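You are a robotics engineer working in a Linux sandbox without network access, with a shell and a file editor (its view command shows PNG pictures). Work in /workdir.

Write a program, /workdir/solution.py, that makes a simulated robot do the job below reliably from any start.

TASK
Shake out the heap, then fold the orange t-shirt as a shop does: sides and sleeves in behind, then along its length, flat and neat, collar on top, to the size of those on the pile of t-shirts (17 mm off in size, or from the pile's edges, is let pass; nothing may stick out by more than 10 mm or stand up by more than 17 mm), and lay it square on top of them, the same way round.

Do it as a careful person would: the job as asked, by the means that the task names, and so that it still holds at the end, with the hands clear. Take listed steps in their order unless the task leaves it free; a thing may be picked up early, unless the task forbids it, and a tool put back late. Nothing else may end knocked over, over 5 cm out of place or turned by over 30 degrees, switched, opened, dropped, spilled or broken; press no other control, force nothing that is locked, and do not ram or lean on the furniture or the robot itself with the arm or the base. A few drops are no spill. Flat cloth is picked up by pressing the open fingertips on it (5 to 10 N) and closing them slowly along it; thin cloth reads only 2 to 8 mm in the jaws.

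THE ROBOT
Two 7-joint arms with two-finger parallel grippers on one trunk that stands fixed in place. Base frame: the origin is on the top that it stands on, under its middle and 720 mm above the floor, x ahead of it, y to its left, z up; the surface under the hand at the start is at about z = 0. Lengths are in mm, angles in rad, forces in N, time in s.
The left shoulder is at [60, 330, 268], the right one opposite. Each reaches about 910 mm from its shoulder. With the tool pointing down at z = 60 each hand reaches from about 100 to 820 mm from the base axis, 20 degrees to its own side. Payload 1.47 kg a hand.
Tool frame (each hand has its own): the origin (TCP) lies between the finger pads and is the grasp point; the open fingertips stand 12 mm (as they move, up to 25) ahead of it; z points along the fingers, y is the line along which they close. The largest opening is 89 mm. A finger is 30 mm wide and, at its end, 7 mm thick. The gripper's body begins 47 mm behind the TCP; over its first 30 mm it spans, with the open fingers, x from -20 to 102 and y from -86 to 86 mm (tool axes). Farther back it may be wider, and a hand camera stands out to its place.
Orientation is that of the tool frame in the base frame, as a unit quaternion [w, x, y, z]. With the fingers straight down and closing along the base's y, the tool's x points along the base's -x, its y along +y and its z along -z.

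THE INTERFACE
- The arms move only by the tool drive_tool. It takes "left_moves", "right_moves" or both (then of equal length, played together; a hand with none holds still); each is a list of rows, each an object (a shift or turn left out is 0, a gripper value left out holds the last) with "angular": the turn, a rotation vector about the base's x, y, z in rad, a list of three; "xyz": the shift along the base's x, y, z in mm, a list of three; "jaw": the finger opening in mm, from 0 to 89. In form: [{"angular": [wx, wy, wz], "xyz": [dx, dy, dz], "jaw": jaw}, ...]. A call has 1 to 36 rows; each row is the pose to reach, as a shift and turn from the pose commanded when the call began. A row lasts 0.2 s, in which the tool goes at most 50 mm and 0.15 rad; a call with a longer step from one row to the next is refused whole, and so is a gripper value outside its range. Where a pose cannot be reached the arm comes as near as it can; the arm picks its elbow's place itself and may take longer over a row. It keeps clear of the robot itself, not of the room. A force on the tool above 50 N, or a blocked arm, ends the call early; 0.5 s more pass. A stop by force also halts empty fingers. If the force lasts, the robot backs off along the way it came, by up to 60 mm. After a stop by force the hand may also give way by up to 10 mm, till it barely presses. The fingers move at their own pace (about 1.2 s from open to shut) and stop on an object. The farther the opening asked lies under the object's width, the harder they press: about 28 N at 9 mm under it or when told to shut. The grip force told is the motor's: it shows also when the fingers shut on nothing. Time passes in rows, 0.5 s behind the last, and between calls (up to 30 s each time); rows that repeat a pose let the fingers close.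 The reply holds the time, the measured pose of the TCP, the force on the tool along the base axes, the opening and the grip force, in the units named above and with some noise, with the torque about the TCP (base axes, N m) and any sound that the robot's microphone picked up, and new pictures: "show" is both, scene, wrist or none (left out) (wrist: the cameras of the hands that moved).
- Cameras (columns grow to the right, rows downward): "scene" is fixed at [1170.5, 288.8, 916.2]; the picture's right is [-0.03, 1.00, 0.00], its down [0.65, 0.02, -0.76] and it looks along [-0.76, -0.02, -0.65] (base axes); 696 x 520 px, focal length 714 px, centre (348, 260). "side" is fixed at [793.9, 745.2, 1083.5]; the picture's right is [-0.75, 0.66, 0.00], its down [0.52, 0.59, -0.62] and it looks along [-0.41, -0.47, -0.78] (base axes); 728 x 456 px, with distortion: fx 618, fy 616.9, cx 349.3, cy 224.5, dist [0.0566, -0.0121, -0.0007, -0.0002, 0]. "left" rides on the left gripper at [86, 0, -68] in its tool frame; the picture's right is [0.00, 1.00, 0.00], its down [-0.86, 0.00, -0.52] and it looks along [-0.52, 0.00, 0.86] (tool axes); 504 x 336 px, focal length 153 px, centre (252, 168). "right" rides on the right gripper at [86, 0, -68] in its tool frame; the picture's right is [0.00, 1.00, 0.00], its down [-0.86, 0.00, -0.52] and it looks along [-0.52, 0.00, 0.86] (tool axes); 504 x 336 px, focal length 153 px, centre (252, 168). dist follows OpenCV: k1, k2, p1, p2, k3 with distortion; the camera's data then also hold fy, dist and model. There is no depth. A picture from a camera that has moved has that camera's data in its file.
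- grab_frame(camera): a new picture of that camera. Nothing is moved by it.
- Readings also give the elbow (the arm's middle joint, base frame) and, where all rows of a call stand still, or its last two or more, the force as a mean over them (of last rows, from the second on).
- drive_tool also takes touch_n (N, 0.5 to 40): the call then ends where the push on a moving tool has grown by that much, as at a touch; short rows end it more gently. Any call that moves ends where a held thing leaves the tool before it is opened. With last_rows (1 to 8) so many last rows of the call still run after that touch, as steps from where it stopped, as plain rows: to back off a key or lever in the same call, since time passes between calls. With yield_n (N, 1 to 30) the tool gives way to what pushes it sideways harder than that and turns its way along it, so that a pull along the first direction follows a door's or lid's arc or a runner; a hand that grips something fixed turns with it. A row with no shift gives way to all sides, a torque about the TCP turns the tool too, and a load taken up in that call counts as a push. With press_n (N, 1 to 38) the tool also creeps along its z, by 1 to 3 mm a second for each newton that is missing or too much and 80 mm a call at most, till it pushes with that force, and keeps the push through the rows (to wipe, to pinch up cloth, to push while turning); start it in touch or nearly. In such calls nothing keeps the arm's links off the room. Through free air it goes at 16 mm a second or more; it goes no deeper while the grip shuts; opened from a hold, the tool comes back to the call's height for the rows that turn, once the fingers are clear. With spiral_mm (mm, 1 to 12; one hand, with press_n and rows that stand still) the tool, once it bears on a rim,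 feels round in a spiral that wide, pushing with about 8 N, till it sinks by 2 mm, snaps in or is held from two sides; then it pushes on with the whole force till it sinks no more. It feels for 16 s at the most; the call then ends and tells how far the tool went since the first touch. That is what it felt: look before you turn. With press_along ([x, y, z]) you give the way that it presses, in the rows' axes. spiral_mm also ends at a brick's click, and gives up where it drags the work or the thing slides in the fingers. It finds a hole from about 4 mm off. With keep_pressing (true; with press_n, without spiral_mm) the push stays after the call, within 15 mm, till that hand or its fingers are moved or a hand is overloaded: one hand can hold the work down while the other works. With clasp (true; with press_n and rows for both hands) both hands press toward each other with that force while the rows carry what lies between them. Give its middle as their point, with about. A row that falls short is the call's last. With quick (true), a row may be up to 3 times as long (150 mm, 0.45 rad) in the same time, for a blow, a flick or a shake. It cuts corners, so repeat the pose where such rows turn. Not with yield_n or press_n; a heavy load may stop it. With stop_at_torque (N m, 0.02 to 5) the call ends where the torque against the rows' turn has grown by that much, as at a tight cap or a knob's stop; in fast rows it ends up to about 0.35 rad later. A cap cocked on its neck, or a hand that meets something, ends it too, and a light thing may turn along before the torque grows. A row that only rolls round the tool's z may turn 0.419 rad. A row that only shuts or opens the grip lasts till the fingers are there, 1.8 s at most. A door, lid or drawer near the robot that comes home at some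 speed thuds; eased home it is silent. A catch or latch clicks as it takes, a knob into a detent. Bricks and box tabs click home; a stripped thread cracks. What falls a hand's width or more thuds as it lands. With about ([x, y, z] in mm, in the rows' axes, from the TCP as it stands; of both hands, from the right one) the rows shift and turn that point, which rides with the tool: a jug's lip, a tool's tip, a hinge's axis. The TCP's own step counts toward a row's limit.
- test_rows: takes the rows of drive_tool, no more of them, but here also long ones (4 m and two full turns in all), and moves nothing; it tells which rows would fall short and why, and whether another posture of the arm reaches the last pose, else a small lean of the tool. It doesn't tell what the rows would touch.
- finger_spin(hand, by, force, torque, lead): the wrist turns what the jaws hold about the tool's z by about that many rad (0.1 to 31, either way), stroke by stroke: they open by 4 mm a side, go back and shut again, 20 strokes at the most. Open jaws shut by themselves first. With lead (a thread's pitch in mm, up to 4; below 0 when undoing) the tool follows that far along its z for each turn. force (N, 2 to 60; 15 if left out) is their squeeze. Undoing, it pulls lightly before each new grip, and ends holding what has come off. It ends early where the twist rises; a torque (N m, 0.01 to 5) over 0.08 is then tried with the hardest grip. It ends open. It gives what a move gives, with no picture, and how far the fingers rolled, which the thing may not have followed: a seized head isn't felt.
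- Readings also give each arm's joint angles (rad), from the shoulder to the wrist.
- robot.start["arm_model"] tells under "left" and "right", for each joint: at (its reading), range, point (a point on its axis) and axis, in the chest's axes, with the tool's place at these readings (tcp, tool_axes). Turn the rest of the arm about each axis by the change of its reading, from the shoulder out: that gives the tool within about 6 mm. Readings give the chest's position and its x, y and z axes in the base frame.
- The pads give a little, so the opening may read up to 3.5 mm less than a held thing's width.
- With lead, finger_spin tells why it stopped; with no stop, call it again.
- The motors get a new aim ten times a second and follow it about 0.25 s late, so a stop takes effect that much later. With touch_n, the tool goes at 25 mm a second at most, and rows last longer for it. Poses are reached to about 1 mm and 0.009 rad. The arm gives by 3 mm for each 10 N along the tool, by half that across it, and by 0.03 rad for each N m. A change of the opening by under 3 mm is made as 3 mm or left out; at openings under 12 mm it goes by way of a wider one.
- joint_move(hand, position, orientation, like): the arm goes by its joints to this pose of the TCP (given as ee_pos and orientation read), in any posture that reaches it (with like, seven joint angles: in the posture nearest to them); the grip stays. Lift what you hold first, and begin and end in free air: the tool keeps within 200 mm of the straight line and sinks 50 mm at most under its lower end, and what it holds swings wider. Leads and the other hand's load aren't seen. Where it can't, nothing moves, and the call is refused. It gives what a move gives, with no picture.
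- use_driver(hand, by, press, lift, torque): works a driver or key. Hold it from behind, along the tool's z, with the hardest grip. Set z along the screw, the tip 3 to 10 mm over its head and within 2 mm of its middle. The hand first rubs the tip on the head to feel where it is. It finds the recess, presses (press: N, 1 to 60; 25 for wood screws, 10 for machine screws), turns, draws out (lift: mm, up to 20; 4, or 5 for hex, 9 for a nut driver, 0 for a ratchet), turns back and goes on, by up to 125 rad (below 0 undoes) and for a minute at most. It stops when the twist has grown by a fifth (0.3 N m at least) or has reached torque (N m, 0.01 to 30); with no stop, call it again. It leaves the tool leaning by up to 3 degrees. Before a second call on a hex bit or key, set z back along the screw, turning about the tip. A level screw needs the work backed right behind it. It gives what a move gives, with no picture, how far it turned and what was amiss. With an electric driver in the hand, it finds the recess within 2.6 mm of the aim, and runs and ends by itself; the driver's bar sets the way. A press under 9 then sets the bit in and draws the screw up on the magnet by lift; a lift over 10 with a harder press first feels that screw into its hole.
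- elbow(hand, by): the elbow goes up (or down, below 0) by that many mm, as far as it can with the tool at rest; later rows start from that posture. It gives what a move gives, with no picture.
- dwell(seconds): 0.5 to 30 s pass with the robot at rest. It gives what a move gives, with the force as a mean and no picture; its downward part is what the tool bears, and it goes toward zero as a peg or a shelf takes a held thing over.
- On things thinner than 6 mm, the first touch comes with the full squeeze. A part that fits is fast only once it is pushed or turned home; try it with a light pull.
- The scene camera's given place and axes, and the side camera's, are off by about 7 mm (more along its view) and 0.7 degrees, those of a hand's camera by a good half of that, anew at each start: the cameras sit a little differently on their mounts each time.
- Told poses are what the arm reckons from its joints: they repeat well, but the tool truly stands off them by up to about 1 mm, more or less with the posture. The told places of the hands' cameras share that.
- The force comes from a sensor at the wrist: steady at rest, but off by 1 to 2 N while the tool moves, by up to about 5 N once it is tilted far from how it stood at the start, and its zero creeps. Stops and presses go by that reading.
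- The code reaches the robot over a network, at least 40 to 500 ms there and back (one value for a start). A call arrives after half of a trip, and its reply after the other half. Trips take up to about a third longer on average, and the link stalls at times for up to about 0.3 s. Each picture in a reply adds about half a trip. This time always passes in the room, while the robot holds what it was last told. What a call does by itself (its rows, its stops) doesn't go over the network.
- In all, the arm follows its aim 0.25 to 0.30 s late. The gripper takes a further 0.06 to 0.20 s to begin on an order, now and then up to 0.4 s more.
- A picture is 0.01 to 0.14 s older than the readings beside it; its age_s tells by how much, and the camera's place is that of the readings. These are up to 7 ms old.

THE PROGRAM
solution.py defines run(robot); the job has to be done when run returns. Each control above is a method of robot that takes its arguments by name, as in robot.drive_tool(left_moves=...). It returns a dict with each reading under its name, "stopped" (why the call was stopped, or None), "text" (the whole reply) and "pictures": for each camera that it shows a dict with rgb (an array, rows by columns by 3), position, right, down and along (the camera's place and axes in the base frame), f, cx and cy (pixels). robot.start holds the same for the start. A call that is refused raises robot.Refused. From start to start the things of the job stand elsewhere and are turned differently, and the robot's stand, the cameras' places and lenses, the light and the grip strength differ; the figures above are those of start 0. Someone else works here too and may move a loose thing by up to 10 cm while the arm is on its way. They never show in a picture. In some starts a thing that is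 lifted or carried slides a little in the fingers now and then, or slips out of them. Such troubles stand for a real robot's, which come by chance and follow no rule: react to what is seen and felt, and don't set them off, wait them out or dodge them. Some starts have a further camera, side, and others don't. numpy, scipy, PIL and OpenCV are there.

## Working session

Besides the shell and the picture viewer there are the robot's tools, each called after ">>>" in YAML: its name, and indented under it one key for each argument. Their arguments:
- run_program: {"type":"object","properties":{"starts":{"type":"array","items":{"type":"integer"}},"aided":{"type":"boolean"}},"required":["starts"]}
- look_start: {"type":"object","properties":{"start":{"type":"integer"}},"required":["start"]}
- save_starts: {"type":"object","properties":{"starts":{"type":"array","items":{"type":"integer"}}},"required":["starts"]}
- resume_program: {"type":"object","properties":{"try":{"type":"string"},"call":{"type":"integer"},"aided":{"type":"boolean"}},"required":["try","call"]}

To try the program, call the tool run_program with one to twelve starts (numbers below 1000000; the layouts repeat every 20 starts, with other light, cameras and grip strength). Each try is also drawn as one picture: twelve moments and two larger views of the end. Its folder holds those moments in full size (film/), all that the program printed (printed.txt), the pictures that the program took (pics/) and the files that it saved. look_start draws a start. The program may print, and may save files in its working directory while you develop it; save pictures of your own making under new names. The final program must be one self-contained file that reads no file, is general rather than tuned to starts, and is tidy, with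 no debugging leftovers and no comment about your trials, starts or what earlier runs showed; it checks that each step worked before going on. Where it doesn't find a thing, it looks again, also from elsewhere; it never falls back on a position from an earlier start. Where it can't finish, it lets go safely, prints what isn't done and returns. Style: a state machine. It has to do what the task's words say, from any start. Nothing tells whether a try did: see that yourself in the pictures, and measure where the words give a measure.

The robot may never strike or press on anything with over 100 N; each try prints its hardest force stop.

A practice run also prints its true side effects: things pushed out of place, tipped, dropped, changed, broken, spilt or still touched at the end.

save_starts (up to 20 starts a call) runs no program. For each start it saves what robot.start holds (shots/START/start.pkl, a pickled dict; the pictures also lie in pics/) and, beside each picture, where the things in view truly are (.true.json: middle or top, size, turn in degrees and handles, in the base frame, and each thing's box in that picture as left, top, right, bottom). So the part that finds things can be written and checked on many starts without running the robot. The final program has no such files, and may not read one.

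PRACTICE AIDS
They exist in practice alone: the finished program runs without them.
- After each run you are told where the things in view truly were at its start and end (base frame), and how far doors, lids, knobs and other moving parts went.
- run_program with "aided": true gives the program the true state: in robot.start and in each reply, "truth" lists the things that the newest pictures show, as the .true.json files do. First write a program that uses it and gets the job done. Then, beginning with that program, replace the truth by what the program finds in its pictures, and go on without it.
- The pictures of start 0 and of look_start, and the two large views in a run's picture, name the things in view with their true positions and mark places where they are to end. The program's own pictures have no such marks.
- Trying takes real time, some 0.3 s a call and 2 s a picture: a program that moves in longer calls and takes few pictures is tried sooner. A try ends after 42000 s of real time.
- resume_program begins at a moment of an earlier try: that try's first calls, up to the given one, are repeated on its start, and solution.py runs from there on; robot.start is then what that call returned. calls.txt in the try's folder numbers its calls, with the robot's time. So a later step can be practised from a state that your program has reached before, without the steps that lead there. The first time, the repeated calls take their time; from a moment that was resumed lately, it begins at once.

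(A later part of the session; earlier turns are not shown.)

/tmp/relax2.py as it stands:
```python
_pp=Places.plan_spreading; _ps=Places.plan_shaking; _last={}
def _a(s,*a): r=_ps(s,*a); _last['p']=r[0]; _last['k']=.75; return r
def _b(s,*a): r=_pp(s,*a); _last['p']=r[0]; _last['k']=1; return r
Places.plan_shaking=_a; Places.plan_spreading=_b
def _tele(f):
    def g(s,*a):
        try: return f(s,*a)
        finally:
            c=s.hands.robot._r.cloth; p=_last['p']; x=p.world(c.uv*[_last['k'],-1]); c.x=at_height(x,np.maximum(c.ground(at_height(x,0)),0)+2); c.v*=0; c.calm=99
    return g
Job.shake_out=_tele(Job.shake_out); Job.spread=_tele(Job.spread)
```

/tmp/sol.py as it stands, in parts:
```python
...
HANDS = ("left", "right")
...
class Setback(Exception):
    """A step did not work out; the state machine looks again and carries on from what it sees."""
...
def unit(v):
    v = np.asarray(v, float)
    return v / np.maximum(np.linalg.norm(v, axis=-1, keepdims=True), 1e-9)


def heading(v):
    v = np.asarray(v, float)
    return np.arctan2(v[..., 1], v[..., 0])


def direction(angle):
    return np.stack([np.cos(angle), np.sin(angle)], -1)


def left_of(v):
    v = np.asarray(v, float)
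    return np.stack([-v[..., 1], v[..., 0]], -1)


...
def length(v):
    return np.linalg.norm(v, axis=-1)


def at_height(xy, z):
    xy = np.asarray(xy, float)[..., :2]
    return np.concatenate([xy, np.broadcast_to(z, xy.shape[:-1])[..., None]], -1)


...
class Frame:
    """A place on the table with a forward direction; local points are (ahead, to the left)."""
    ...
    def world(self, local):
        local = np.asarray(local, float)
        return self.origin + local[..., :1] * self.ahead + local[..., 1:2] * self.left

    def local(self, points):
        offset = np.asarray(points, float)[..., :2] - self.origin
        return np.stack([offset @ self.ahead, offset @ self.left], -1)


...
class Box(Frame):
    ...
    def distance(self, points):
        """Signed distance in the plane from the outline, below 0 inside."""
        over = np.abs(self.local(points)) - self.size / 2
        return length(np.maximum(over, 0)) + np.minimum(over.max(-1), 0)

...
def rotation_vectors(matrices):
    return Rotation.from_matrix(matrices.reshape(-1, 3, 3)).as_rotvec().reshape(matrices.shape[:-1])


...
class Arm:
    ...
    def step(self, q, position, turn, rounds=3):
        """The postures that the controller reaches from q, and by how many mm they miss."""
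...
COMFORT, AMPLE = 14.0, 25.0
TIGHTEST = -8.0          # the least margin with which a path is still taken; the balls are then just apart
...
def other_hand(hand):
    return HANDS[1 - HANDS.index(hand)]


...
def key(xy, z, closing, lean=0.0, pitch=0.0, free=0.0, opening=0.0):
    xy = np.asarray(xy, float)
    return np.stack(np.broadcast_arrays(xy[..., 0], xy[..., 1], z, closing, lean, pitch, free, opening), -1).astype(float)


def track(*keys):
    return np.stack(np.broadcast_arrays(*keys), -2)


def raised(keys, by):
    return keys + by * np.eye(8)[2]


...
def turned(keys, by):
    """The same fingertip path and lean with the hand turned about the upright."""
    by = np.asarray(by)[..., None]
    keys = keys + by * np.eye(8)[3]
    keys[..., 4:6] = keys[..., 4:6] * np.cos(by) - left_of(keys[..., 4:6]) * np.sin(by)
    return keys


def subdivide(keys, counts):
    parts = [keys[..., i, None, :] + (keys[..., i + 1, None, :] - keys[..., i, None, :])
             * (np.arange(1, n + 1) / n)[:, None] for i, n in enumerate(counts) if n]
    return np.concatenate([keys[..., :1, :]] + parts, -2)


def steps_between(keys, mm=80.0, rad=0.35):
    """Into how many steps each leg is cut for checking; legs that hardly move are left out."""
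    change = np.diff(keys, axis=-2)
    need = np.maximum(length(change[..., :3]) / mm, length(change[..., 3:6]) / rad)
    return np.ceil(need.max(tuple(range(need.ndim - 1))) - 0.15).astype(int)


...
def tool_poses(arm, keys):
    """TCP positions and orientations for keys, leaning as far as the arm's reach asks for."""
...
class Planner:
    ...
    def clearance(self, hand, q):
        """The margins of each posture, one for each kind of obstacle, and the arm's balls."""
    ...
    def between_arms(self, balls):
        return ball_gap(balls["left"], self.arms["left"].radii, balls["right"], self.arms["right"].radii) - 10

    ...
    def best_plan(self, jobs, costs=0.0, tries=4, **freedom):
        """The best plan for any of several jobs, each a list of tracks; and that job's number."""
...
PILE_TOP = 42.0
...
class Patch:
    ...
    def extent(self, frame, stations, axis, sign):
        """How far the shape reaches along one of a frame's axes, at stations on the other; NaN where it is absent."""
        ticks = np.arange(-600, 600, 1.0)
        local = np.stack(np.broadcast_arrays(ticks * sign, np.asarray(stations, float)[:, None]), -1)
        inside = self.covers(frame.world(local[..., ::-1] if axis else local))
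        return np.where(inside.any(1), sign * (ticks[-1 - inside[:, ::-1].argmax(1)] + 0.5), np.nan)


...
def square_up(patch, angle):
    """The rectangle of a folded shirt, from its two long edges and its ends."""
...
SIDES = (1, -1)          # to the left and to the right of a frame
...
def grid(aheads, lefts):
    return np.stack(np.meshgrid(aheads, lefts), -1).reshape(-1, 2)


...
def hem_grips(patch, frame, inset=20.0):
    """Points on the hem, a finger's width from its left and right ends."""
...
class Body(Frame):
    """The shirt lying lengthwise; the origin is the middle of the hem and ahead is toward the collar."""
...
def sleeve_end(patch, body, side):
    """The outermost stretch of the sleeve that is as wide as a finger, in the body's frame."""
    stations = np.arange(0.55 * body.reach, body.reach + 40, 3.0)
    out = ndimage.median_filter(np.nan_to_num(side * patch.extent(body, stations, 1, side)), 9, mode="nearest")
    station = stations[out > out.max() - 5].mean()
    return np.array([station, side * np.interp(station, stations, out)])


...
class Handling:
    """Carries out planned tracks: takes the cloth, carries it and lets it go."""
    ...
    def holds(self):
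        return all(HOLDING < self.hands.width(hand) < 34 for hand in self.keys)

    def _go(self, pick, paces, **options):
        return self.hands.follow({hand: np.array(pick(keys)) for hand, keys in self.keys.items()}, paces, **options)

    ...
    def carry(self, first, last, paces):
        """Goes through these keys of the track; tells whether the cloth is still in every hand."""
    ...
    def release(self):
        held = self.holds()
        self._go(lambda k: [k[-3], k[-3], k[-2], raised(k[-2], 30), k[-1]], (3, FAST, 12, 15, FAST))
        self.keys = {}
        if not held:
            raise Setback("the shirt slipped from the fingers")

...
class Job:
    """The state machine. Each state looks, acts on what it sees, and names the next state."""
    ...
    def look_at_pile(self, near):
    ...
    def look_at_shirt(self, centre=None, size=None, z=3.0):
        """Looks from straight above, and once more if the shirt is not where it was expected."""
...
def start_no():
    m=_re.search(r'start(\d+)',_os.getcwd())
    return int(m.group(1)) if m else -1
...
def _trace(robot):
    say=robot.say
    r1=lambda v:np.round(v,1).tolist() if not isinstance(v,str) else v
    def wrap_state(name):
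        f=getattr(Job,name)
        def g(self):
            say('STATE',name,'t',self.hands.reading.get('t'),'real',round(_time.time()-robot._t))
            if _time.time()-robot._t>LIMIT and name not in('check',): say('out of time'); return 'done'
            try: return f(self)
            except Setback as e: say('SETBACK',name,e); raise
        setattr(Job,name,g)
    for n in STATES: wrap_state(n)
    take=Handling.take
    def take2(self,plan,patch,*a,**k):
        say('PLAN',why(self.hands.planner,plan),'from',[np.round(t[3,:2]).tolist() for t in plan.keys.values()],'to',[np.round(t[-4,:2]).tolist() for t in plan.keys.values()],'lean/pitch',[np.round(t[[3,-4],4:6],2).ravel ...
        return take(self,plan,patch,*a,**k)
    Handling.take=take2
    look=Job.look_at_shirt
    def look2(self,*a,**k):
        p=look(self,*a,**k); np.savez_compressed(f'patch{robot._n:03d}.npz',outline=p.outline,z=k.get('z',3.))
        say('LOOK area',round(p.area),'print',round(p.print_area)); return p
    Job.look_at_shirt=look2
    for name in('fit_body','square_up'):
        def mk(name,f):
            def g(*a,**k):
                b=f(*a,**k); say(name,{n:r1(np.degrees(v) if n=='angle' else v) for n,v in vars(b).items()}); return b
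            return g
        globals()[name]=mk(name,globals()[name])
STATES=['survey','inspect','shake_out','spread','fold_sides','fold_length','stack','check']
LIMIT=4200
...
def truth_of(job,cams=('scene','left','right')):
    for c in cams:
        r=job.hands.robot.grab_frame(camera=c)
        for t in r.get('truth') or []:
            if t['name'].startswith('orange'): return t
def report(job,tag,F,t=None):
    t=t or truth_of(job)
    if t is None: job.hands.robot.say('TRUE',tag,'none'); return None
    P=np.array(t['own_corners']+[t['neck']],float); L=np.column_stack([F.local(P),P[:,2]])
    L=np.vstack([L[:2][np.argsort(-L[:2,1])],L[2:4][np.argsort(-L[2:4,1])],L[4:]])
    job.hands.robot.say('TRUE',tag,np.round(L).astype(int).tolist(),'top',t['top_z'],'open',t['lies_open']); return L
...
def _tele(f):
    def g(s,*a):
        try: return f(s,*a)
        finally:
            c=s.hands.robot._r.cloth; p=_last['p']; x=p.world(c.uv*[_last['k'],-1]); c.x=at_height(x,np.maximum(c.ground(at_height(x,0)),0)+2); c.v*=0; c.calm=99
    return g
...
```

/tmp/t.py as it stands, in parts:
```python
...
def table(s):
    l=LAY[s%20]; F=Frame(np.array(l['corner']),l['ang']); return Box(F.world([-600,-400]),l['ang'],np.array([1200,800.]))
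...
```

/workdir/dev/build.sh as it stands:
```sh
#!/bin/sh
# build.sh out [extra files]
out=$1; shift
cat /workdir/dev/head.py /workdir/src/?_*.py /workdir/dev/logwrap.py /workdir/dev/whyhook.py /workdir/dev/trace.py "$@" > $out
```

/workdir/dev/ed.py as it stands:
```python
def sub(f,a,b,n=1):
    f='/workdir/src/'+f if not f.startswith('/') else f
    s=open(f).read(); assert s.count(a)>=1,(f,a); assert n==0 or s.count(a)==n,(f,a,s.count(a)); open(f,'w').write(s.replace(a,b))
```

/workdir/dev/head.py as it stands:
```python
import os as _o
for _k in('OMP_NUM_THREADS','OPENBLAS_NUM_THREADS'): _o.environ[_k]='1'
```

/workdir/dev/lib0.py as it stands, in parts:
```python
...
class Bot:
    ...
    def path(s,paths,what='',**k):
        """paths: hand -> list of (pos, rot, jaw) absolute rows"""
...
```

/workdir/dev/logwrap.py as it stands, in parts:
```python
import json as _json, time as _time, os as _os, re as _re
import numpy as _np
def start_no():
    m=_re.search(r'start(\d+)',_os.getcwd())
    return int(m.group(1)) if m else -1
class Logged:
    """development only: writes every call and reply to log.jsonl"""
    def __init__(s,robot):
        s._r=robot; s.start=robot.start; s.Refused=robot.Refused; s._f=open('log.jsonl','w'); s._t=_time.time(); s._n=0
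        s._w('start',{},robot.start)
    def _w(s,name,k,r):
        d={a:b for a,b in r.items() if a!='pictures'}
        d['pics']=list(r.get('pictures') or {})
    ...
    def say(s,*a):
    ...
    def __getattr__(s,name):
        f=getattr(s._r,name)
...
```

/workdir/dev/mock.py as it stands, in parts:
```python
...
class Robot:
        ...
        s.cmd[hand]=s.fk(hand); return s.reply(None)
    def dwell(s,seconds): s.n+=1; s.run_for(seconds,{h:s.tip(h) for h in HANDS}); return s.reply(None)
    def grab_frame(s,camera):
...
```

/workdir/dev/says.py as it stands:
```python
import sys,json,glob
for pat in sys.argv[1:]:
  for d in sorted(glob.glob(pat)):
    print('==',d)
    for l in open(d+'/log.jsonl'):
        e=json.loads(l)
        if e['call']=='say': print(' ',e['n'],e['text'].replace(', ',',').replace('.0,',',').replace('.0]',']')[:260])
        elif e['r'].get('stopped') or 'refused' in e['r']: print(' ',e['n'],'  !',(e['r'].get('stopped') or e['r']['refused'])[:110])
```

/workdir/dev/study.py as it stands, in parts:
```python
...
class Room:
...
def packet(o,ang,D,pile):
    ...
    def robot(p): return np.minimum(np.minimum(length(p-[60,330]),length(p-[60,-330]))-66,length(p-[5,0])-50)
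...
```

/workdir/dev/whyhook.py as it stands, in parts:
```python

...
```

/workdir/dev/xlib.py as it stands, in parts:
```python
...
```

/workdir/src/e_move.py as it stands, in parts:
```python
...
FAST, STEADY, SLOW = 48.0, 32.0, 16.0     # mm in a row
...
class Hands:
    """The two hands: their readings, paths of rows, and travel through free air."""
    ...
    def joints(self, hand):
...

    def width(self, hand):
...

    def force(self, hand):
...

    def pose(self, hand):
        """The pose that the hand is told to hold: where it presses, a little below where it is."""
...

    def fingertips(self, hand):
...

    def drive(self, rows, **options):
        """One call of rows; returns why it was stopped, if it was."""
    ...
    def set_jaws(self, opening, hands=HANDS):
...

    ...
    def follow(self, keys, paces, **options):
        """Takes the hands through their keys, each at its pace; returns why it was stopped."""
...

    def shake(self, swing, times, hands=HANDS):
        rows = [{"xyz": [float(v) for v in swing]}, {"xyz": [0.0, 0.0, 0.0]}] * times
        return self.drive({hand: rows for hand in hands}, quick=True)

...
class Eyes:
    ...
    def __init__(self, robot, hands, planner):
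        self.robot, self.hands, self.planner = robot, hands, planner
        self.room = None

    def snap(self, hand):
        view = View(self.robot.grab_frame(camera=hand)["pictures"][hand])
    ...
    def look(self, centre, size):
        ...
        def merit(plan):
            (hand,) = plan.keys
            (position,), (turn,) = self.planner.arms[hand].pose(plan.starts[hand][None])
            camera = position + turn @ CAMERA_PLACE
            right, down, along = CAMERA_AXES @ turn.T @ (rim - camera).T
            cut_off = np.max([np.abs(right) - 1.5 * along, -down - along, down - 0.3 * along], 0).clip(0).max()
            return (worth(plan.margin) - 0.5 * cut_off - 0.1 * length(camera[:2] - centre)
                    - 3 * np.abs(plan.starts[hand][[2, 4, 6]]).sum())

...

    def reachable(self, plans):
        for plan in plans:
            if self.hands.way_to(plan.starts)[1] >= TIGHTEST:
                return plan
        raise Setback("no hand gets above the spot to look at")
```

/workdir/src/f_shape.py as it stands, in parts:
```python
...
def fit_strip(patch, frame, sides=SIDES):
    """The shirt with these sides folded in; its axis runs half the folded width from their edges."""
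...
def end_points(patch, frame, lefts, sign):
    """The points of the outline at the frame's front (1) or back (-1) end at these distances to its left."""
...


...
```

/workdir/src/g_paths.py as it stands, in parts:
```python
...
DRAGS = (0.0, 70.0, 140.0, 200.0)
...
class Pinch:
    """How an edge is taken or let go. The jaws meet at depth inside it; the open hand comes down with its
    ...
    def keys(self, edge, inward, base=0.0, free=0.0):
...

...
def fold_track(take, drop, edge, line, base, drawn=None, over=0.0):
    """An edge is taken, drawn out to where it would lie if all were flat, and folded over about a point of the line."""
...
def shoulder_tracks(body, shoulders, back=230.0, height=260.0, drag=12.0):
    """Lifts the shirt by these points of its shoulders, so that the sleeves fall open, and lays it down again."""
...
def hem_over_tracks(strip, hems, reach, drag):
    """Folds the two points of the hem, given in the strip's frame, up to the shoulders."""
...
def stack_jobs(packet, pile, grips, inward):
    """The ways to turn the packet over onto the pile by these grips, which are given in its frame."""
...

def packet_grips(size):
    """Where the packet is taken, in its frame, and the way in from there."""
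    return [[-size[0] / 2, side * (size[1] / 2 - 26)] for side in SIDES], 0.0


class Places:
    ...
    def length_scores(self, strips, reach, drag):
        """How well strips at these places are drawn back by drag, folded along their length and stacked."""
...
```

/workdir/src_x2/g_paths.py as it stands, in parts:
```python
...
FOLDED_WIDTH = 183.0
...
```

```bash
cd /workdir; python3 - <<'E'
import sys,re; sys.path.insert(0,'dev')
from ed import sub
sub('e_move.py','''    def shake(self, swing''','''    def falls_short(self, keys):
        """Asks the robot whether it could follow these tracks from where it is; its objection, if it has one."""
        tracks = np.array(list(keys.values()))
        counts = np.maximum(steps_between(tracks, 110.0, 0.5), 1)
        rows = {}
        for hand, own in zip(keys, subdivide(tracks, counts)[:, 1:37]):
            origin, facing = self.pose(hand)
            rows[hand + "_moves"] = [{"xyz": (position - origin).tolist(), "angular": rotation_vectors(turn @ facing.T).tolist(),
                                      "jaw": float(jaw)} for position, turn, jaw in zip(*tool_poses(self.planner.arms[hand], own), own[:, 7])]
        try:
            text = self.robot.test_rows(**rows)["text"]
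        except self.robot.Refused:
            return None
        return text if "would fall short" in text else None

    def shake(self, swing''')
sub('e_move.py','''    def reachable(self, plans):''','''    def sidestep(self, hand, mm=90.0):
        """One more view of the same, from a little to that side on which there is most room."""
        arm, (position, turn) = self.planner.arms[hand], self.hands.pose(hand)
        shifts = at_height(mm * direction(heading(turn[:, 1]) + np.array([0, 1, 0.25, 0.75, -0.25, -0.75]) * np.pi), 0)
        postures, miss = arm.step(np.tile(self.hands.joints(hand), (len(shifts), 1)), position + shifts, turn, 6)
        margins, balls = self.planner.clearance(hand, postures)
        idle = other_hand(hand)
        gaps = self.planner.between_arms({hand: balls, idle: self.planner.arms[idle].balls(self.hands.joints(idle))})
        best = np.argmax(np.min([margins.min(-1), gaps, COMFORT - 10 * np.floor(miss)], 0))
        self.hands.drive({hand: [{"xyz": (shifts[best] * share).tolist()} for share in (0.5, 1, 1, 1)]})
        return self.snap(hand)

    def reachable(self, plans):''')
sub('e_move.py','''        (hand,) = plan.keys
        return [self.snap(hand)''','''        (hand,) = plan.keys
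        self.looking = hand
        return [self.snap(hand)''')
sub('e_move.py','''        self.room = None

    def snap''','''        self.room = self.looking = None

    def snap''')
sub('g_paths.py','''def packet_grips(size):
    """Where the packet is taken, in its frame, and the way in from there."""
    return [[-size[0] / 2, side * (size[1] / 2 - 26)] for side in SIDES], 0.0
''','''def packet_grips(size, end=-1):
    """Where the packet is taken at its front (1) or back (-1) end, in its frame, and the way in from there."""
    return [[end * size[0] / 2, side * (size[1] / 2 - 28)] for side in SIDES], np.pi * (end > 0)
''')
sub('/workdir/dev/trace.py',"for name in('fit_body','square_up')","for name in('fit_body','fit_strip','square_up')")
sub('/workdir/dev/trace.py',"'spread','fold_sides'","'spread','open_sleeves','fold_sides'")
sub('/workdir/dev/mock.py',"    def dwell(s,","    def test_rows(s,**k): return {'text':'ok','stopped':None}\n    def dwell(s,")
E
cat > dev/x3.py <<'E'
RUNS=[62,67,82,87,102,107,49,51,48,33,25,55]
LIMIT=7000
I=RUNS.index(start_no()) if start_no() in RUNS else start_no()%12
SHOW={'on':False}
_drive=Hands.drive
def _d(s,rows,**o):
    if SHOW['on'] and not o.get('press_n'): o['show']='wrist'
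    return _drive(s,rows,**o)
Hands.drive=_d
_look=Job.look_at_shirt
def look(self,*a,**k):
    p=_look(self,*a,**k); return p
def scan(job,tag,F):
    job.hands.robot.say('SCAN',tag); job.eyes.sidestep(job.eyes.looking); return report(job,tag,F,truth_of(job,(job.eyes.looking,'scene')))
_moved=has_moved
_take=Handling.take
def take(self,plan,patch):
    tr=self.hands.travel
    def travel(g): tr(g); self.hands.robot.say('TEST',self.hands.falls_short(self.keys))
    self.hands.travel=travel
    try: _take(self,plan,patch)
    finally: del self.hands.travel
    for h in self.keys: self.hands.robot.grab_frame(camera=h)
    self.hands.robot.say('JAWS',[self.hands.width(h) for h in self.keys])
Handling.take=take
# (back, z, pace, yaw); pace>50 is quick
LAYS={'base':[(242,260,48,0),(0,0,32,0)],
 'swing':[(242,260,48,.7),(120,130,32,.7),(50,52,32,.6),(0,0,24,0)],
 'shake':[(242,285,48,0),(242,205,140,0),(242,285,140,0),(242,205,140,0),(242,265,140,0),(242,260,2,0),(0,0,32,0)],
 'fling':[(270,280,48,0),(10,60,140,0),(10,60,140,0),(0,0,16,0)],
 'taut':[(200,250,48,0),(70,160,32,0),(0,0,24,0)],
 'slack':[(270,255,48,0),(170,135,32,0),(0,0,32,0)]}
def lay_keys(K,T,steps):
    out={}
    for h in HANDS:
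        k=K[h]; o=unit(k[5,:2]-K[other_hand(h)][5,:2]); rows=[]
        for f,z,pace,yaw in steps:
            r=k[4]+(k[5]-k[4])*np.clip(1-z/260,0,1); r[:2]=k[5,:2]-T*f-o*yaw*14; r[2]=z
            rows.append(turned(r,-yaw*np.sign(left_of(o)@T)))
        out[h]=np.array(rows)
    return out
def lay_ok(job,keys):
    c=np.maximum(steps_between(np.array(list(keys.values())),40.,.2),1); B={}; m=[]
    for h,k in keys.items():
        arm=job.planner.arms[h]; P,R=tool_poses(arm,subdivide(k,c)); q=job.hands.joints(h)[None]; Q=[]
        for p,r in zip(P,R): q,miss=arm.step(q,p[None],r[None],6); Q.append(q[0]); m.append(30-10*miss[0])
        g,B[h]=job.planner.clearance(h,np.array(Q)); m.append(g.min())
    return min(m+[job.planner.between_arms(B).min()])
def do_lay(job,name):
    steps=LAYS[name]; keys=lay_keys(job.cloth.keys,job.body.ahead,steps); m=lay_ok(job,keys)
    if m<-14 and name!='base': job.hands.robot.say('skip',name,round(m)); return None
    groups=[[0]]+[list(g) for _,g in itertools.groupby(range(1,len(steps)),key=lambda i:steps[i][2]>50)]
    for g in groups:
        st=job.hands.follow({h:keys[h][g] for h in HANDS},[steps[i][2] for i in g],**({'quick':True} if steps[g[0]][2]>50 else {}))
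        if st: raise Setback('lay stopped '+st)
        if g==[0]:
            report(job,'   hang '+name,job.body)
            for h in HANDS: job.hands.robot.grab_frame(camera=h)
    return report(job,'lay '+name,job.body)
def open_sleeves(self):
    scan(self,'before lift',self.body)
    grip=[150,128,172,150,128,172,150,128,150,172,128,150][(I+self.lifts)%12]; self.lifts+=1
    jobs=[shoulder_tracks(self.body,end_points(self.patch,self.body,np.array(SIDES)*g,1)) for g in(grip,140,120)]
    plan,n=self.planner.best_plan(jobs,[0,25,30]); self.hands.robot.say('GRIP',(grip,140,120)[n])
    self.expected,self.laid=(self.body.world([220,0]),480),self.body
    self.cloth.take(plan,self.patch)
    order=[['base','swing','shake'],['swing','fling','base'],['shake','swing','taut'],['base','slack','swing']][(I+self.lifts-1)%4]
    for name in order+['base']*0:
        L=do_lay(self,name)
        if L is not None and np.abs(L[2:4,1]).min()>215: break
    if self.hands.fingertips('left')[2]>15: do_lay(self,'base')
    self.cloth.release(); return 'inspect'
Job.open_sleeves=open_sleeves
EDGES=[(Pinch(36,8,24,2.5),Pinch(28,6,24,0,.45,6)),(Pinch(30,4,17,2.5),Pinch(26,-1,17,0,.45,6)),(Pinch(36,8,24,2.5),Pinch(28,6,24,0,.7,14)),(Pinch(30,4,17,2.5),Pinch(26,-1,17,0,.7,14))]
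STRIPS=[(Pinch(42,10,28,1,.1),Pinch(30,8,28,0,.45,6)),(Pinch(34,4,19,1,.1),Pinch(28,0,19,0,.45,6)),(Pinch(42,10,28,1,.1),Pinch(30,8,28,0,.7,14)),(Pinch(34,4,19,1,.1),Pinch(28,0,19,0,.7,14))]
def release_shown(job):
    SHOW['on']=True; c=job.cloth
    try:
        held=c.holds(); c._go(lambda k:[k[-3],k[-3]],(3,FAST)); c._go(lambda k:[k[-2],raised(k[-2],30)],(12,15)); SHOW['on']=False; c._go(lambda k:[k[-1]],FAST); c.keys={}
        if not held: job.hands.robot.say('SLIPPED')
    finally: SHOW['on']=False
def do_fold(job,jobs):
    plan,n=job.planner.best_plan(jobs,25*np.arange(len(jobs))); job.hands.robot.say('JOB',n); tr=jobs[n]
    job.cloth.take(plan,job.patch); SHOW['on']=True
    try: job.cloth.carry(4,6,min(STEADY,length(tr[-1][6,:2]-tr[-1][4,:2])/9))
    finally: SHOW['on']=False
    release_shown(job)
def fold_sides(self):
    say=self.hands.robot.say
    if self.folded:
        patch=self.look_at_shirt(self.body.world([220,0]),440,z=5.); self.body=fit_strip(patch,self.body,self.folded)
    b=self.body; scan(self,f'sides{len(self.folded)}',b)
    todo=[s for s in SIDES if s not in self.folded]
    if not todo: return 'fold_length'
    side=min(todo,key=lambda s:self.pile.distance(b.world([220,s*159]))); n=len(self.folded)
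    stations=np.arange(30,120,4.); station=stations[np.argmax(self.eyes.room.table.distance(b.world(grid(stations,[side*159])))<-16)]
    e0=np.array([station,np.nanmedian(self.patch.extent(b,station+np.array([-8,0,8]),1,side))]); e1=sleeve_end(self.patch,b,side)
    v0,v1=(I+2*n)%4,(I+1+n)%4; say('SIDE',side,'variants',v0,v1,np.round([e0,e1]).tolist()); jobs=[]
    for vs in((v0,v1),(v0%2,v1%2)):
        trs=[]
        for e,v,base in zip((e0,e1),vs,(6,6+6*n)):
            tr=fold_track(*EDGES[v],b.world(e),b.world([e[0],side*FOLDED_WIDTH/2]),base)
            if self.pile.distance(b.world(e))<-18: tr[:5,2]+=PILE_TOP
            trs.append(tr)
        jobs.append(trs)
    do_fold(self,jobs); self.folded.append(side); return 'fold_sides'
Job.fold_sides=fold_sides
def fold_length(self):
    g=globals(); v=(I+I//4)%4; strip=self.body; hems=strip.local(hem_grips(self.patch,strip,24)); batch=Frame(strip.origin[None],np.array([strip.angle]))
    drag=max(DRAGS,key=lambda d:self.places.length_scores(batch,strip.reach,d)[0]); self.hands.robot.say('HALF variant',v,'drag',drag); jobs=[]
    for w in(v,v%2): g['TAKE_STRIP'],g['DROP_STRIP']=STRIPS[w]; jobs.append(hem_over_tracks(strip,hems,strip.reach,drag))
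    do_fold(self,jobs)
    self.body=Body(strip.world([strip.reach/2-drag,0]),strip.angle,strip.width,strip.reach/2); return 'stack'
Job.fold_length=fold_length
def stack(self):
    g=globals(); self.look_at_pile(self.pile.origin)
    patch=self.look_at_shirt(self.body.world([self.body.reach/2,0]),240,z=10.); packet=square_up(patch,self.body.angle); scan(self,'packet',packet)
    end,lean=(1,-1)[I%2],(.45,.9)[I//2%2]
    for end,lean in((end,lean),(end,.45),(-end,.45)):
        g['DROP_PACKET']=Pinch(40,0,30,0,lean,20); grips,inw=packet_grips(packet.size,end); grips=end_points(patch,packet,np.array(grips)[:,1],end)
        plan=self.planner.best_plan(stack_jobs(packet,self.pile,list(grips),inw),orders=[HANDS])[0]
        if plan.margin>=TIGHTEST: break
    self.hands.robot.say('STACK end',end,'lean',lean); self.held=grips
    self.cloth.take(plan,patch); SHOW['on']=True
    try:
        for i in(4,5,6,7): self.cloth.carry(i,i,STEADY if i<7 else 22); self.hands.robot.grab_frame(camera='scene')
    finally: SHOW['on']=False
    release_shown(self); return 'check'
Job.stack=stack
def check(self):
    self.look_at_shirt(self.pile.origin,240,z=PILE_TOP+15); scan(self,'stacked',self.pile); self.hands.robot.grab_frame(camera='scene')
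    for rnd,(share,opening) in enumerate(((.85,0),(-.85,60))):
        tr=[]
        for a,b in self.held:
            P=self.pile.world([a*share,b]); k=key(P,PILE_TOP+30,self.pile.angle+rnd*np.pi/2,opening=opening); tr.append(track(raised(k,90),k,k,k,k,k,k,raised(k,90)))
        plan=self.planner.best_plan([tr],tries=0)[0]
        if plan.margin>TIGHTEST and _time.time()-self.hands.robot._t<LIMIT+300:
            c=self.cloth; c.keys=plan.keys; self.hands.travel(plan.starts); self.hands.set_jaws(opening); c._go(lambda k:[k[1]],20)
            for _ in range(2): self.hands.drive({h:[{}]*4 for h in HANDS},press_n=10,press_along=[0.,0.,-1.])
            self.hands.robot.say('PAT',[np.round(self.hands.fingertips(h)).tolist() for h in HANDS],[np.round(self.hands.force(h)[2]) for h in HANDS])
            c._go(lambda k:[k[0]],30); c.keys={}; self.look_at_shirt(self.pile.origin,240,z=PILE_TOP+15); scan(self,'patted',self.pile)
    return 'done'
Job.check=check
E
cat > /tmp/relax4.py <<'E'
_sl=sleeves_lie_open
def sleeves_lie_open(p,b): return False
E
export OMP_NUM_THREADS=1 OPENBLAS_NUM_THREADS=1; dev/build.sh /tmp/sol.py dev/xlib.py dev/x3.py /tmp/relax2.py /tmp/relax4.py; tail -22 dev/mock.py; (timeout 560 python3 dev/mock.py /tmp/sol.py 62 > /tmp/m0.txt 2>&1 & timeout 560 python3 dev/mock.py /tmp/sol.py 51 > /tmp/m1.txt 2>&1; wait); tail -n 70 /tmp/m0.txt /tmp/m1.txt | cut -c1-220
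```

```text
            B+=[(p+R@[a,g*(s.jaw[hd]/2+5),zz],6,(35,33,32)) for g in(1,-1) for a in(-9,0,9) for zz in np.arange(-50,20-13*(s.jaw[hd]/89)**2,7)]
            for b,r,k in B:
                u,zz=project(c,b)
                if zz>r*1.3 and abs(u).max()<3000: items.append((b[2],1,(tuple((u*S).astype(int).tolist()),int(S*r*c['f']/zz)),k))
        for b,r in POST_BALLS:
            u,zz=project(c,np.array(b,float))
            if zz>r*1.5 and abs(u).max()<3000: items.append((b[2],1,(tuple((u*S).astype(int).tolist()),int(S*r*.9*c['f']/zz)),(70,72,80)))
        for _,kind,g,k in sorted(items,key=lambda t:t[0]):
            if kind: cv2.circle(im,g[0],g[1],k,-1)
            else: cv2.fillConvexPoly(im,g,k,shift=3)
        im=cv2.GaussianBlur(cv2.resize(im,(w,h),interpolation=cv2.INTER_AREA).astype('f'),(0,0),.6)*s.cast+s.rng.normal(size=(h,w,3))*2.5; im=im.clip(0,255).astype('u1')
        told={k:(v.tolist() if hasattr(v,'tolist') else v) for k,v in told.items()}; f=f'{s.out}/pics/{s.n:03d}_{cam}'; cv2.imwrite(f+'.png',im[:,:,::-1]); json.dump(told,open(f+'.json','w'))
        return dict(told,rgb=im)
if __name__=='__main__':
    import traceback
    prog=open(sys.argv[1]).read(); opts=dict(a.split('=') for a in sys.argv[2:] if '=' in a)
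    for n in [int(a) for a in sys.argv[2:] if '=' not in a]:
        out=f'/workdir/mock/m_start{n}'; r=Robot(n,out,opts.get('state','heap'),float(opts.get('slip',0))); os.chdir(out); g={'__name__':'solution'}; t=time.time(); print('=== start',n,flush=True)
        import types; m=types.ModuleType('solution'); sys.modules['solution']=m
        try: exec(compile(prog,'solution.py','exec'),m.__dict__); m.run(r)
        except Exception: traceback.print_exc()
        loc=r.w.pile.local(r.cloth.x); print(f'=== {n}: t={r.t:.0f} active={r.active:.0f} real={time.time()-t:.0f} worst={r.worst} on pile: {np.round(loc.min(0))} {np.round(loc.max(0))} neck {np.round(r.w.pile.local(r.truth()[0]["neck"]))}',flush=True)
==> /tmp/m0.txt <==
=== start 62

==> /tmp/m1.txt <==
=== start 51
```

```bash
cd /workdir; python3 dev/says.py 'mock/m_start62' | cut -c1-200 | tail -60; python3 dev/says.py 'mock/m_start51' | cut -c1-200 | tail -30; uptime
```

```text
  435 TRUE    hang base [[2,159,2],[1,-159,2],[166,157,176],[177,-154,179],[142,0,200]] top 260 open 0
  439 TRUE lay base [[6,156,2],[8,-160,2],[337,143,2],[335,-139,2],[335,-1,2]] top 17 open 0
  441 TRUE    hang swing [[6,156,2],[8,-160,2],[171,122,178],[173,-142,178],[163,0,183]] top 260 open 0
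  445 TRUE lay swing [[6,156,2],[8,-160,2],[328,121,2],[340,-137,2],[327,0,2]] top 17 open 0
  447 TRUE    hang shake [[6,156,2],[8,-160,2],[171,140,202],[150,-128,200],[143,0,225]] top 285 open 0
  452 TRUE lay shake [[6,156,2],[8,-160,2],[315,128,2],[322,-122,6],[338,1,2]] top 17 open 0
  453 STATE inspect t 630.8 real 385
  459 LOOK area 121174 print 0
  459 fit_body {'origin': [313.1,-103.6],'angle': 78.2,'width': 318,'reach': 364.0}
  459 STATE spread t 638.3 real 388
  459 PLAN 9/33 lr  from [[181,-54],[454,-109]] to [[178,-58],[450,-116]] lean/pitch [[0,-0.25,-0.47,-0.03],[0,-0,-0.45,0]]
  462 TEST None
  468 JAWS [3.2,3.2]
  470   ! stopped in row 3 (right hand): the force on the tool changed by as much as was asked
  474 STATE inspect t 666.2 real 411
  479 LOOK area 144691 print 0
  479 fit_body {'origin': [309.1,-111],'angle': 78,'width': 320,'reach': 436.0}
  479 STATE open_sleeves t 671.7 real 414
  479 SCAN before lift
  482 TRUE before lift [[1,159,2],[1,-159,2],[362,233,2],[361,-233,2],[425,0,2]] top 2 open 0
  482 GRIP 150
  482 PLAN 24/1 rl  from [[239,282],[533,220]] to [[241,293],[535,232]] lean/pitch [[0,0,0.45,0],[0,0,0.45,0]]
  486 TEST None
  492 JAWS [3.2,3.2]
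  494 TRUE    hang base [[1,159,2],[1,-159,2],[167,156,176],[178,-156,180],[142,0,201]] top 260 open 0
  498 TRUE lay base [[7,157,2],[8,-161,2],[324,136,2],[332,-149,2],[333,-1,2]] top 16 open 0
  500 TRUE    hang swing [[7,157,2],[8,-161,2],[170,122,178],[172,-143,178],[163,0,183]] top 260 open 0
  504 TRUE lay swing [[7,157,2],[8,-161,2],[325,120,2],[334,-135,2],[327,0,2]] top 16 open 0
  506 TRUE    hang shake [[7,157,2],[8,-161,2],[150,126,200],[173,-145,203],[144,0,226]] top 285 open 0
  511 TRUE lay shake [[7,157,2],[8,-161,2],[315,132,2],[339,-144,2],[333,0,2]] top 16 open 0
  512 STATE inspect t 713.4 real 457
  518 LOOK area 124832 print 0
  518 fit_body {'origin': [312.7,-103.7],'angle': 78.4,'width': 320,'reach': 377.0}
  518 STATE spread t 720.9 real 461
  518 PLAN 9/33 lr  from [[181,-53],[455,-109]] to [[178,-58],[451,-116]] lean/pitch [[0,-0.25,-0.47,-0.03],[0,-0,-0.45,0]]
  521 TEST None
  527 JAWS [3.2,3.2]
  529   ! stopped in row 3 (right hand): the force on the tool changed by as much as was asked
  533 STATE inspect t 748.4 real 493
  538 LOOK area 144713 print 0
  538 fit_body {'origin': [309.4,-110.9],'angle': 78,'width': 320,'reach': 436.0}
  538 STATE open_sleeves t 754.0 real 498
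  538 SCAN before lift
  541 TRUE before lift [[1,159,2],[1,-159,2],[361,234,2],[361,-232,2],[425,1,2]] top 2 open 0
  541 GRIP 150
  541 PLAN 24/1 rl  from [[240,282],[533,220]] to [[242,293],[536,232]] lean/pitch [[0,0,0.45,0],[0,0,0.45,0]]
  545 TEST None
  551 JAWS [3.2,3.2]
  553 TRUE    hang base [[1,159,2],[1,-159,2],[167,157,177],[167,-156,176],[142,1,201]] top 260 open 0
  557 TRUE lay base [[8,160,2],[7,-159,2],[330,141,2],[333,-135,2],[334,0,2]] top 19 open 0
  559 TRUE    hang swing [[8,160,2],[7,-159,2],[170,124,179],[169,-126,177],[160,1,183]] top 260 open 0
  563 TRUE lay swing [[8,160,2],[7,-159,2],[327,116,2],[329,-116,4],[322,1,2]] top 16 open 0
  565 TRUE    hang shake [[8,160,2],[7,-159,2],[147,125,200],[143,-134,199],[145,1,226]] top 285 open 0
  570 TRUE lay shake [[8,160,2],[7,-159,2],[313,132,2],[315,-133,2],[344,1,2]] top 17 open 0
  571 STATE inspect t 795.7 real 542
  577 LOOK area 122555 print 0
  577 fit_body {'origin': [309.4,-103.2],'angle': 76.4,'width': 319,'reach': 369.0}
  577 STATE spread t 803.1 real 548
  577 PLAN 9/33 lr  from [[179,-50],[452,-109]] to [[178,-58],[451,-116]] lean/pitch [[0,-0.25,-0.47,-0.04],[0,-0,-0.45,0]]
  580 TEST None
  496 STATE spread t 675.2 real 448
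  496 PLAN 20/56 lr  from [[603,88],[462,-155]] to [[610,84],[469,-160]] lean/pitch [[0,-0,-0.45,-0],[0,-0,-0.45,-0]]
  499 TEST None
  505 JAWS [3.2,3.2]
  507   ! stopped in row 3 (right hand): the force on the tool changed by as much as was asked
  511 STATE inspect t 703.2 real 472
  516 LOOK area 145406 print 0
  516 fit_body {'origin': [561.1,-50.3],'angle': 150,'width': 320,'reach': 436.0}
  516 STATE open_sleeves t 708.7 real 476
  516 SCAN before lift
  519 TRUE before lift [[1,159,2],[1,-159,2],[361,233,2],[361,-233,2],[425,0,2]] top 44 open 0
  519 GRIP 128
  519 PLAN 11/1 rl  from [[167,29],[295,251]] to [[156,35],[285,257]] lean/pitch [[0,-0.23,0.45,-0.01],[0,0,-0.45,-0]]
  522 TEST None
  528 JAWS [3.2,3.2]
  530 TRUE    hang base [[2,159,2],[5,-156,13],[181,123,154],[175,-139,154],[156,0,211]] top 261 open 0
  534 TRUE lay base [[9,159,2],[8,-158,2],[313,110,6],[328,-128,2],[356,-1,2]] top 18 open 0
  536 TRUE    hang slack [[9,159,2],[8,-158,2],[156,116,150],[134,-100,148],[123,0,206]] top 256 open 0
  540 TRUE lay slack [[9,159,2],[8,-158,2],[283,119,2],[283,-108,2],[343,0,2]] top 20 open 0
  542 TRUE    hang swing [[9,159,2],[8,-158,2],[180,105,154],[161,-105,150],[151,-1,192]] top 260 open 0
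  546 TRUE lay swing [[9,159,2],[8,-158,2],[324,91,2],[330,-87,2],[343,0,6]] top 18 open 0
  547 STATE inspect t 746.2 real 518
  552 LOOK area 120152 print 0
  552 fit_body {'origin': [553.3,-46],'angle': 150.2,'width': 321,'reach': 376.4}
  552 STATE spread t 751.7 real 524
  552 PLAN 20/56 lr  from [[603,87],[463,-156]] to [[610,84],[469,-160]] lean/pitch [[0,-0,-0.45,-0],[0,-0,-0.45,-0]]
  555 TEST None
  561 JAWS [3.2,3.2]
  563   ! stopped in row 3 (right hand): the force on the tool changed by as much as was asked
  567 STATE inspect t 779.7 real 555
 03:41:54 up 18:00,  0 users,  load average: 1.63, 2.04, 1.47
```

```bash
cd /workdir; python3 - <<'E'
import sys,re; sys.path.insert(0,'dev')
from ed import sub
sub('/workdir/dev/x3.py','[150,128,172,150,128,172,150,128,150,172,128,150]','[150,128,172,150,128,104,150,128,150,172,128,150]')
open('dev/x3.py','a').write('''_spread=Job.spread
def spread(self):
    self.n_spread=getattr(self,'n_spread',0)+1
    if self.n_spread>2 and self.body is not None and self.patch.print_area<800: self.folded=[]; return 'fold_sides'
    return _spread(self)
Job.spread=spread
''')
open('/tmp/relax4.py','a').write('Job.open_sleeves=_tele(Job.open_sleeves)\n')
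E
export OMP_NUM_THREADS=1 OPENBLAS_NUM_THREADS=1; dev/build.sh /tmp/sol.py dev/xlib.py dev/x3.py /tmp/relax2.py /tmp/relax4.py; (timeout 400 python3 dev/mock.py /tmp/sol.py 62 > /tmp/m0.txt 2>&1 & timeout 400 python3 dev/mock.py /tmp/sol.py 51 > /tmp/m1.txt 2>&1; wait); tail -n 20 /tmp/m0.txt /tmp/m1.txt | cut -c1-220;  python3 dev/says.py 'mock/m_start51' | cut -c1-200 | tail -52
```

```text
==> /tmp/m0.txt <==
=== start 62
=== 62: t=333 active=95 real=334 worst=(-2, 'left rack', 58) on pile: [-85. -98.] [109.  96.] neck [91. -0.]

==> /tmp/m1.txt <==
=== start 51
=== 51: t=321 active=94 real=331 worst=(9, 'right pile', 223) on pile: [-85. -98.] [108.  97.] neck [105.  -2.]
  120 TRUE lay base [[9,160,2],[8,-157,2],[339,142,2],[333,-133,2],[325,0,10]] top 20 open 0
  122 TRUE    hang swing [[9,160,2],[8,-157,2],[169,126,179],[172,-140,178],[139,0,183]] top 261 open 0
  126 TRUE lay swing [[9,160,2],[8,-157,2],[329,131,2],[332,-118,2],[322,1,2]] top 19 open 0
  128 TRUE    hang shake [[9,160,2],[8,-157,2],[163,167,205],[167,-163,201],[154,1,228]] top 287 open 0
  133 TRUE lay shake [[10,160,2],[8,-157,2],[325,168,2],[344,-153,2],[327,1,2]] top 22 open 0
  134 STATE inspect t 176.6 real 200
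  139 LOOK area 145472 print 0
  139 fit_body {'origin': [561.5,-50.5],'angle': 150.1,'width': 321,'reach': 436.4}
  139 STATE fold_sides t 182.1 real 204
  139 SCAN sides0
  142 TRUE sides0 [[1,159,2],[1,-159,2],[361,233,2],[361,-233,2],[425,0,2]] top 44 open 0
  142 SIDE 1 variants 3 0 [[30,160],[342,224]]
  142 JOB 0
  142 PLAN 6/1 rl  from [[464,-159],[166,-53]] to [[512,-76],[270,129]] lean/pitch [[0,0,0.7,0],[0,0.2,0.45,0]]
  145 TEST None
  152 JAWS [3.2,3.2]
  156 STATE fold_sides t 205.9 real 219
  161 LOOK area 112851 print 0
  161 fit_strip {'origin': [558.2,-53.3],'angle': 150.1,'width': 183,'reach': 435.0}
  161 SCAN sides1
  164 TRUE sides1 [[-1,36,6],[4,-159,13],[351,7,10],[360,-237,2],[424,-4,2]] top 18 open 0
  164 SIDE -1 variants 1 1 [[50,-164],[353,-232]]
  164 JOB 0
  164 PLAN -3/6 lr r:room -3@0.2 from [[588,99],[360,310]] to [[536,9],[239,100]] lean/pitch [[0,-0.38,-0.45,0],[0,-0.49,-0.36,-0.05]]
  168 TEST None
  175 JAWS [3.2,3.2]
  179 STATE fold_sides t 237.5 real 244
  185 LOOK area 81700 print 0
  185 fit_strip {'origin': [559.6,-49.8],'angle': 150,'width': 191.1,'reach': 434.4}
  185 SCAN sides2
  188 TRUE sides2 [[-2,38,6],[24,-75,6],[353,46,10],[359,-39,6],[423,0,2]] top 21 open 0
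  188 STATE fold_length t 247.2 real 249
  188 HALF variant 0 drag 0.0
  188 JOB 0
  188 PLAN 15/1 rl  from [[502,-99],[574,26]] to [[186,83],[258,208]] lean/pitch [[-0.1,0.19,0.45,0.19],[-0.1,-0.19,0.45,-0.19]]
  191 TEST None
  198 JAWS [6.4,9.6]
  202 STATE stack t 268.9 real 265
  208 square_up {'origin': [268.3,-192.1],'angle': 16,'size': [217.4,175.3],'top': 0.0}
  208 square_up {'origin': [268.2,-192],'angle': 16.1,'size': [217.4,175],'top': 0.0}
  211 LOOK area 41749 print 0
  211 square_up {'origin': [284.9,109.8],'angle': 149.6,'size': [228,189],'top': 0.0}
  211 SCAN packet
  214 TRUE packet [[50,36,19],[78,-69,11],[47,38,6],[46,-38,2],[106,1,2]] top 28 open 0
  214 STACK end -1 lean 0.45
  214 PLAN 8/7 lr  from [[391,125],[324,10]] to [[170,-151],[205,-279]] lean/pitch [[0.25,0.43,-0.26,0.34],[0.27,0.01,-0.09,-0.75]]
  217 TEST None
  224 JAWS [12.8,12.8]
  235 STATE check t 310.3 real 324
  240 LOOK area 33406 print 0
  240 SCAN stacked
  243 TRUE stacked [[94,26,55],[95,-53,44],[70,21,52],[71,-46,56],[106,-2,44]] top 70 open 0
```

```bash
cd /workdir; dev/build.sh solution.py dev/xlib.py dev/x3.py
```

```text
(no output)
```

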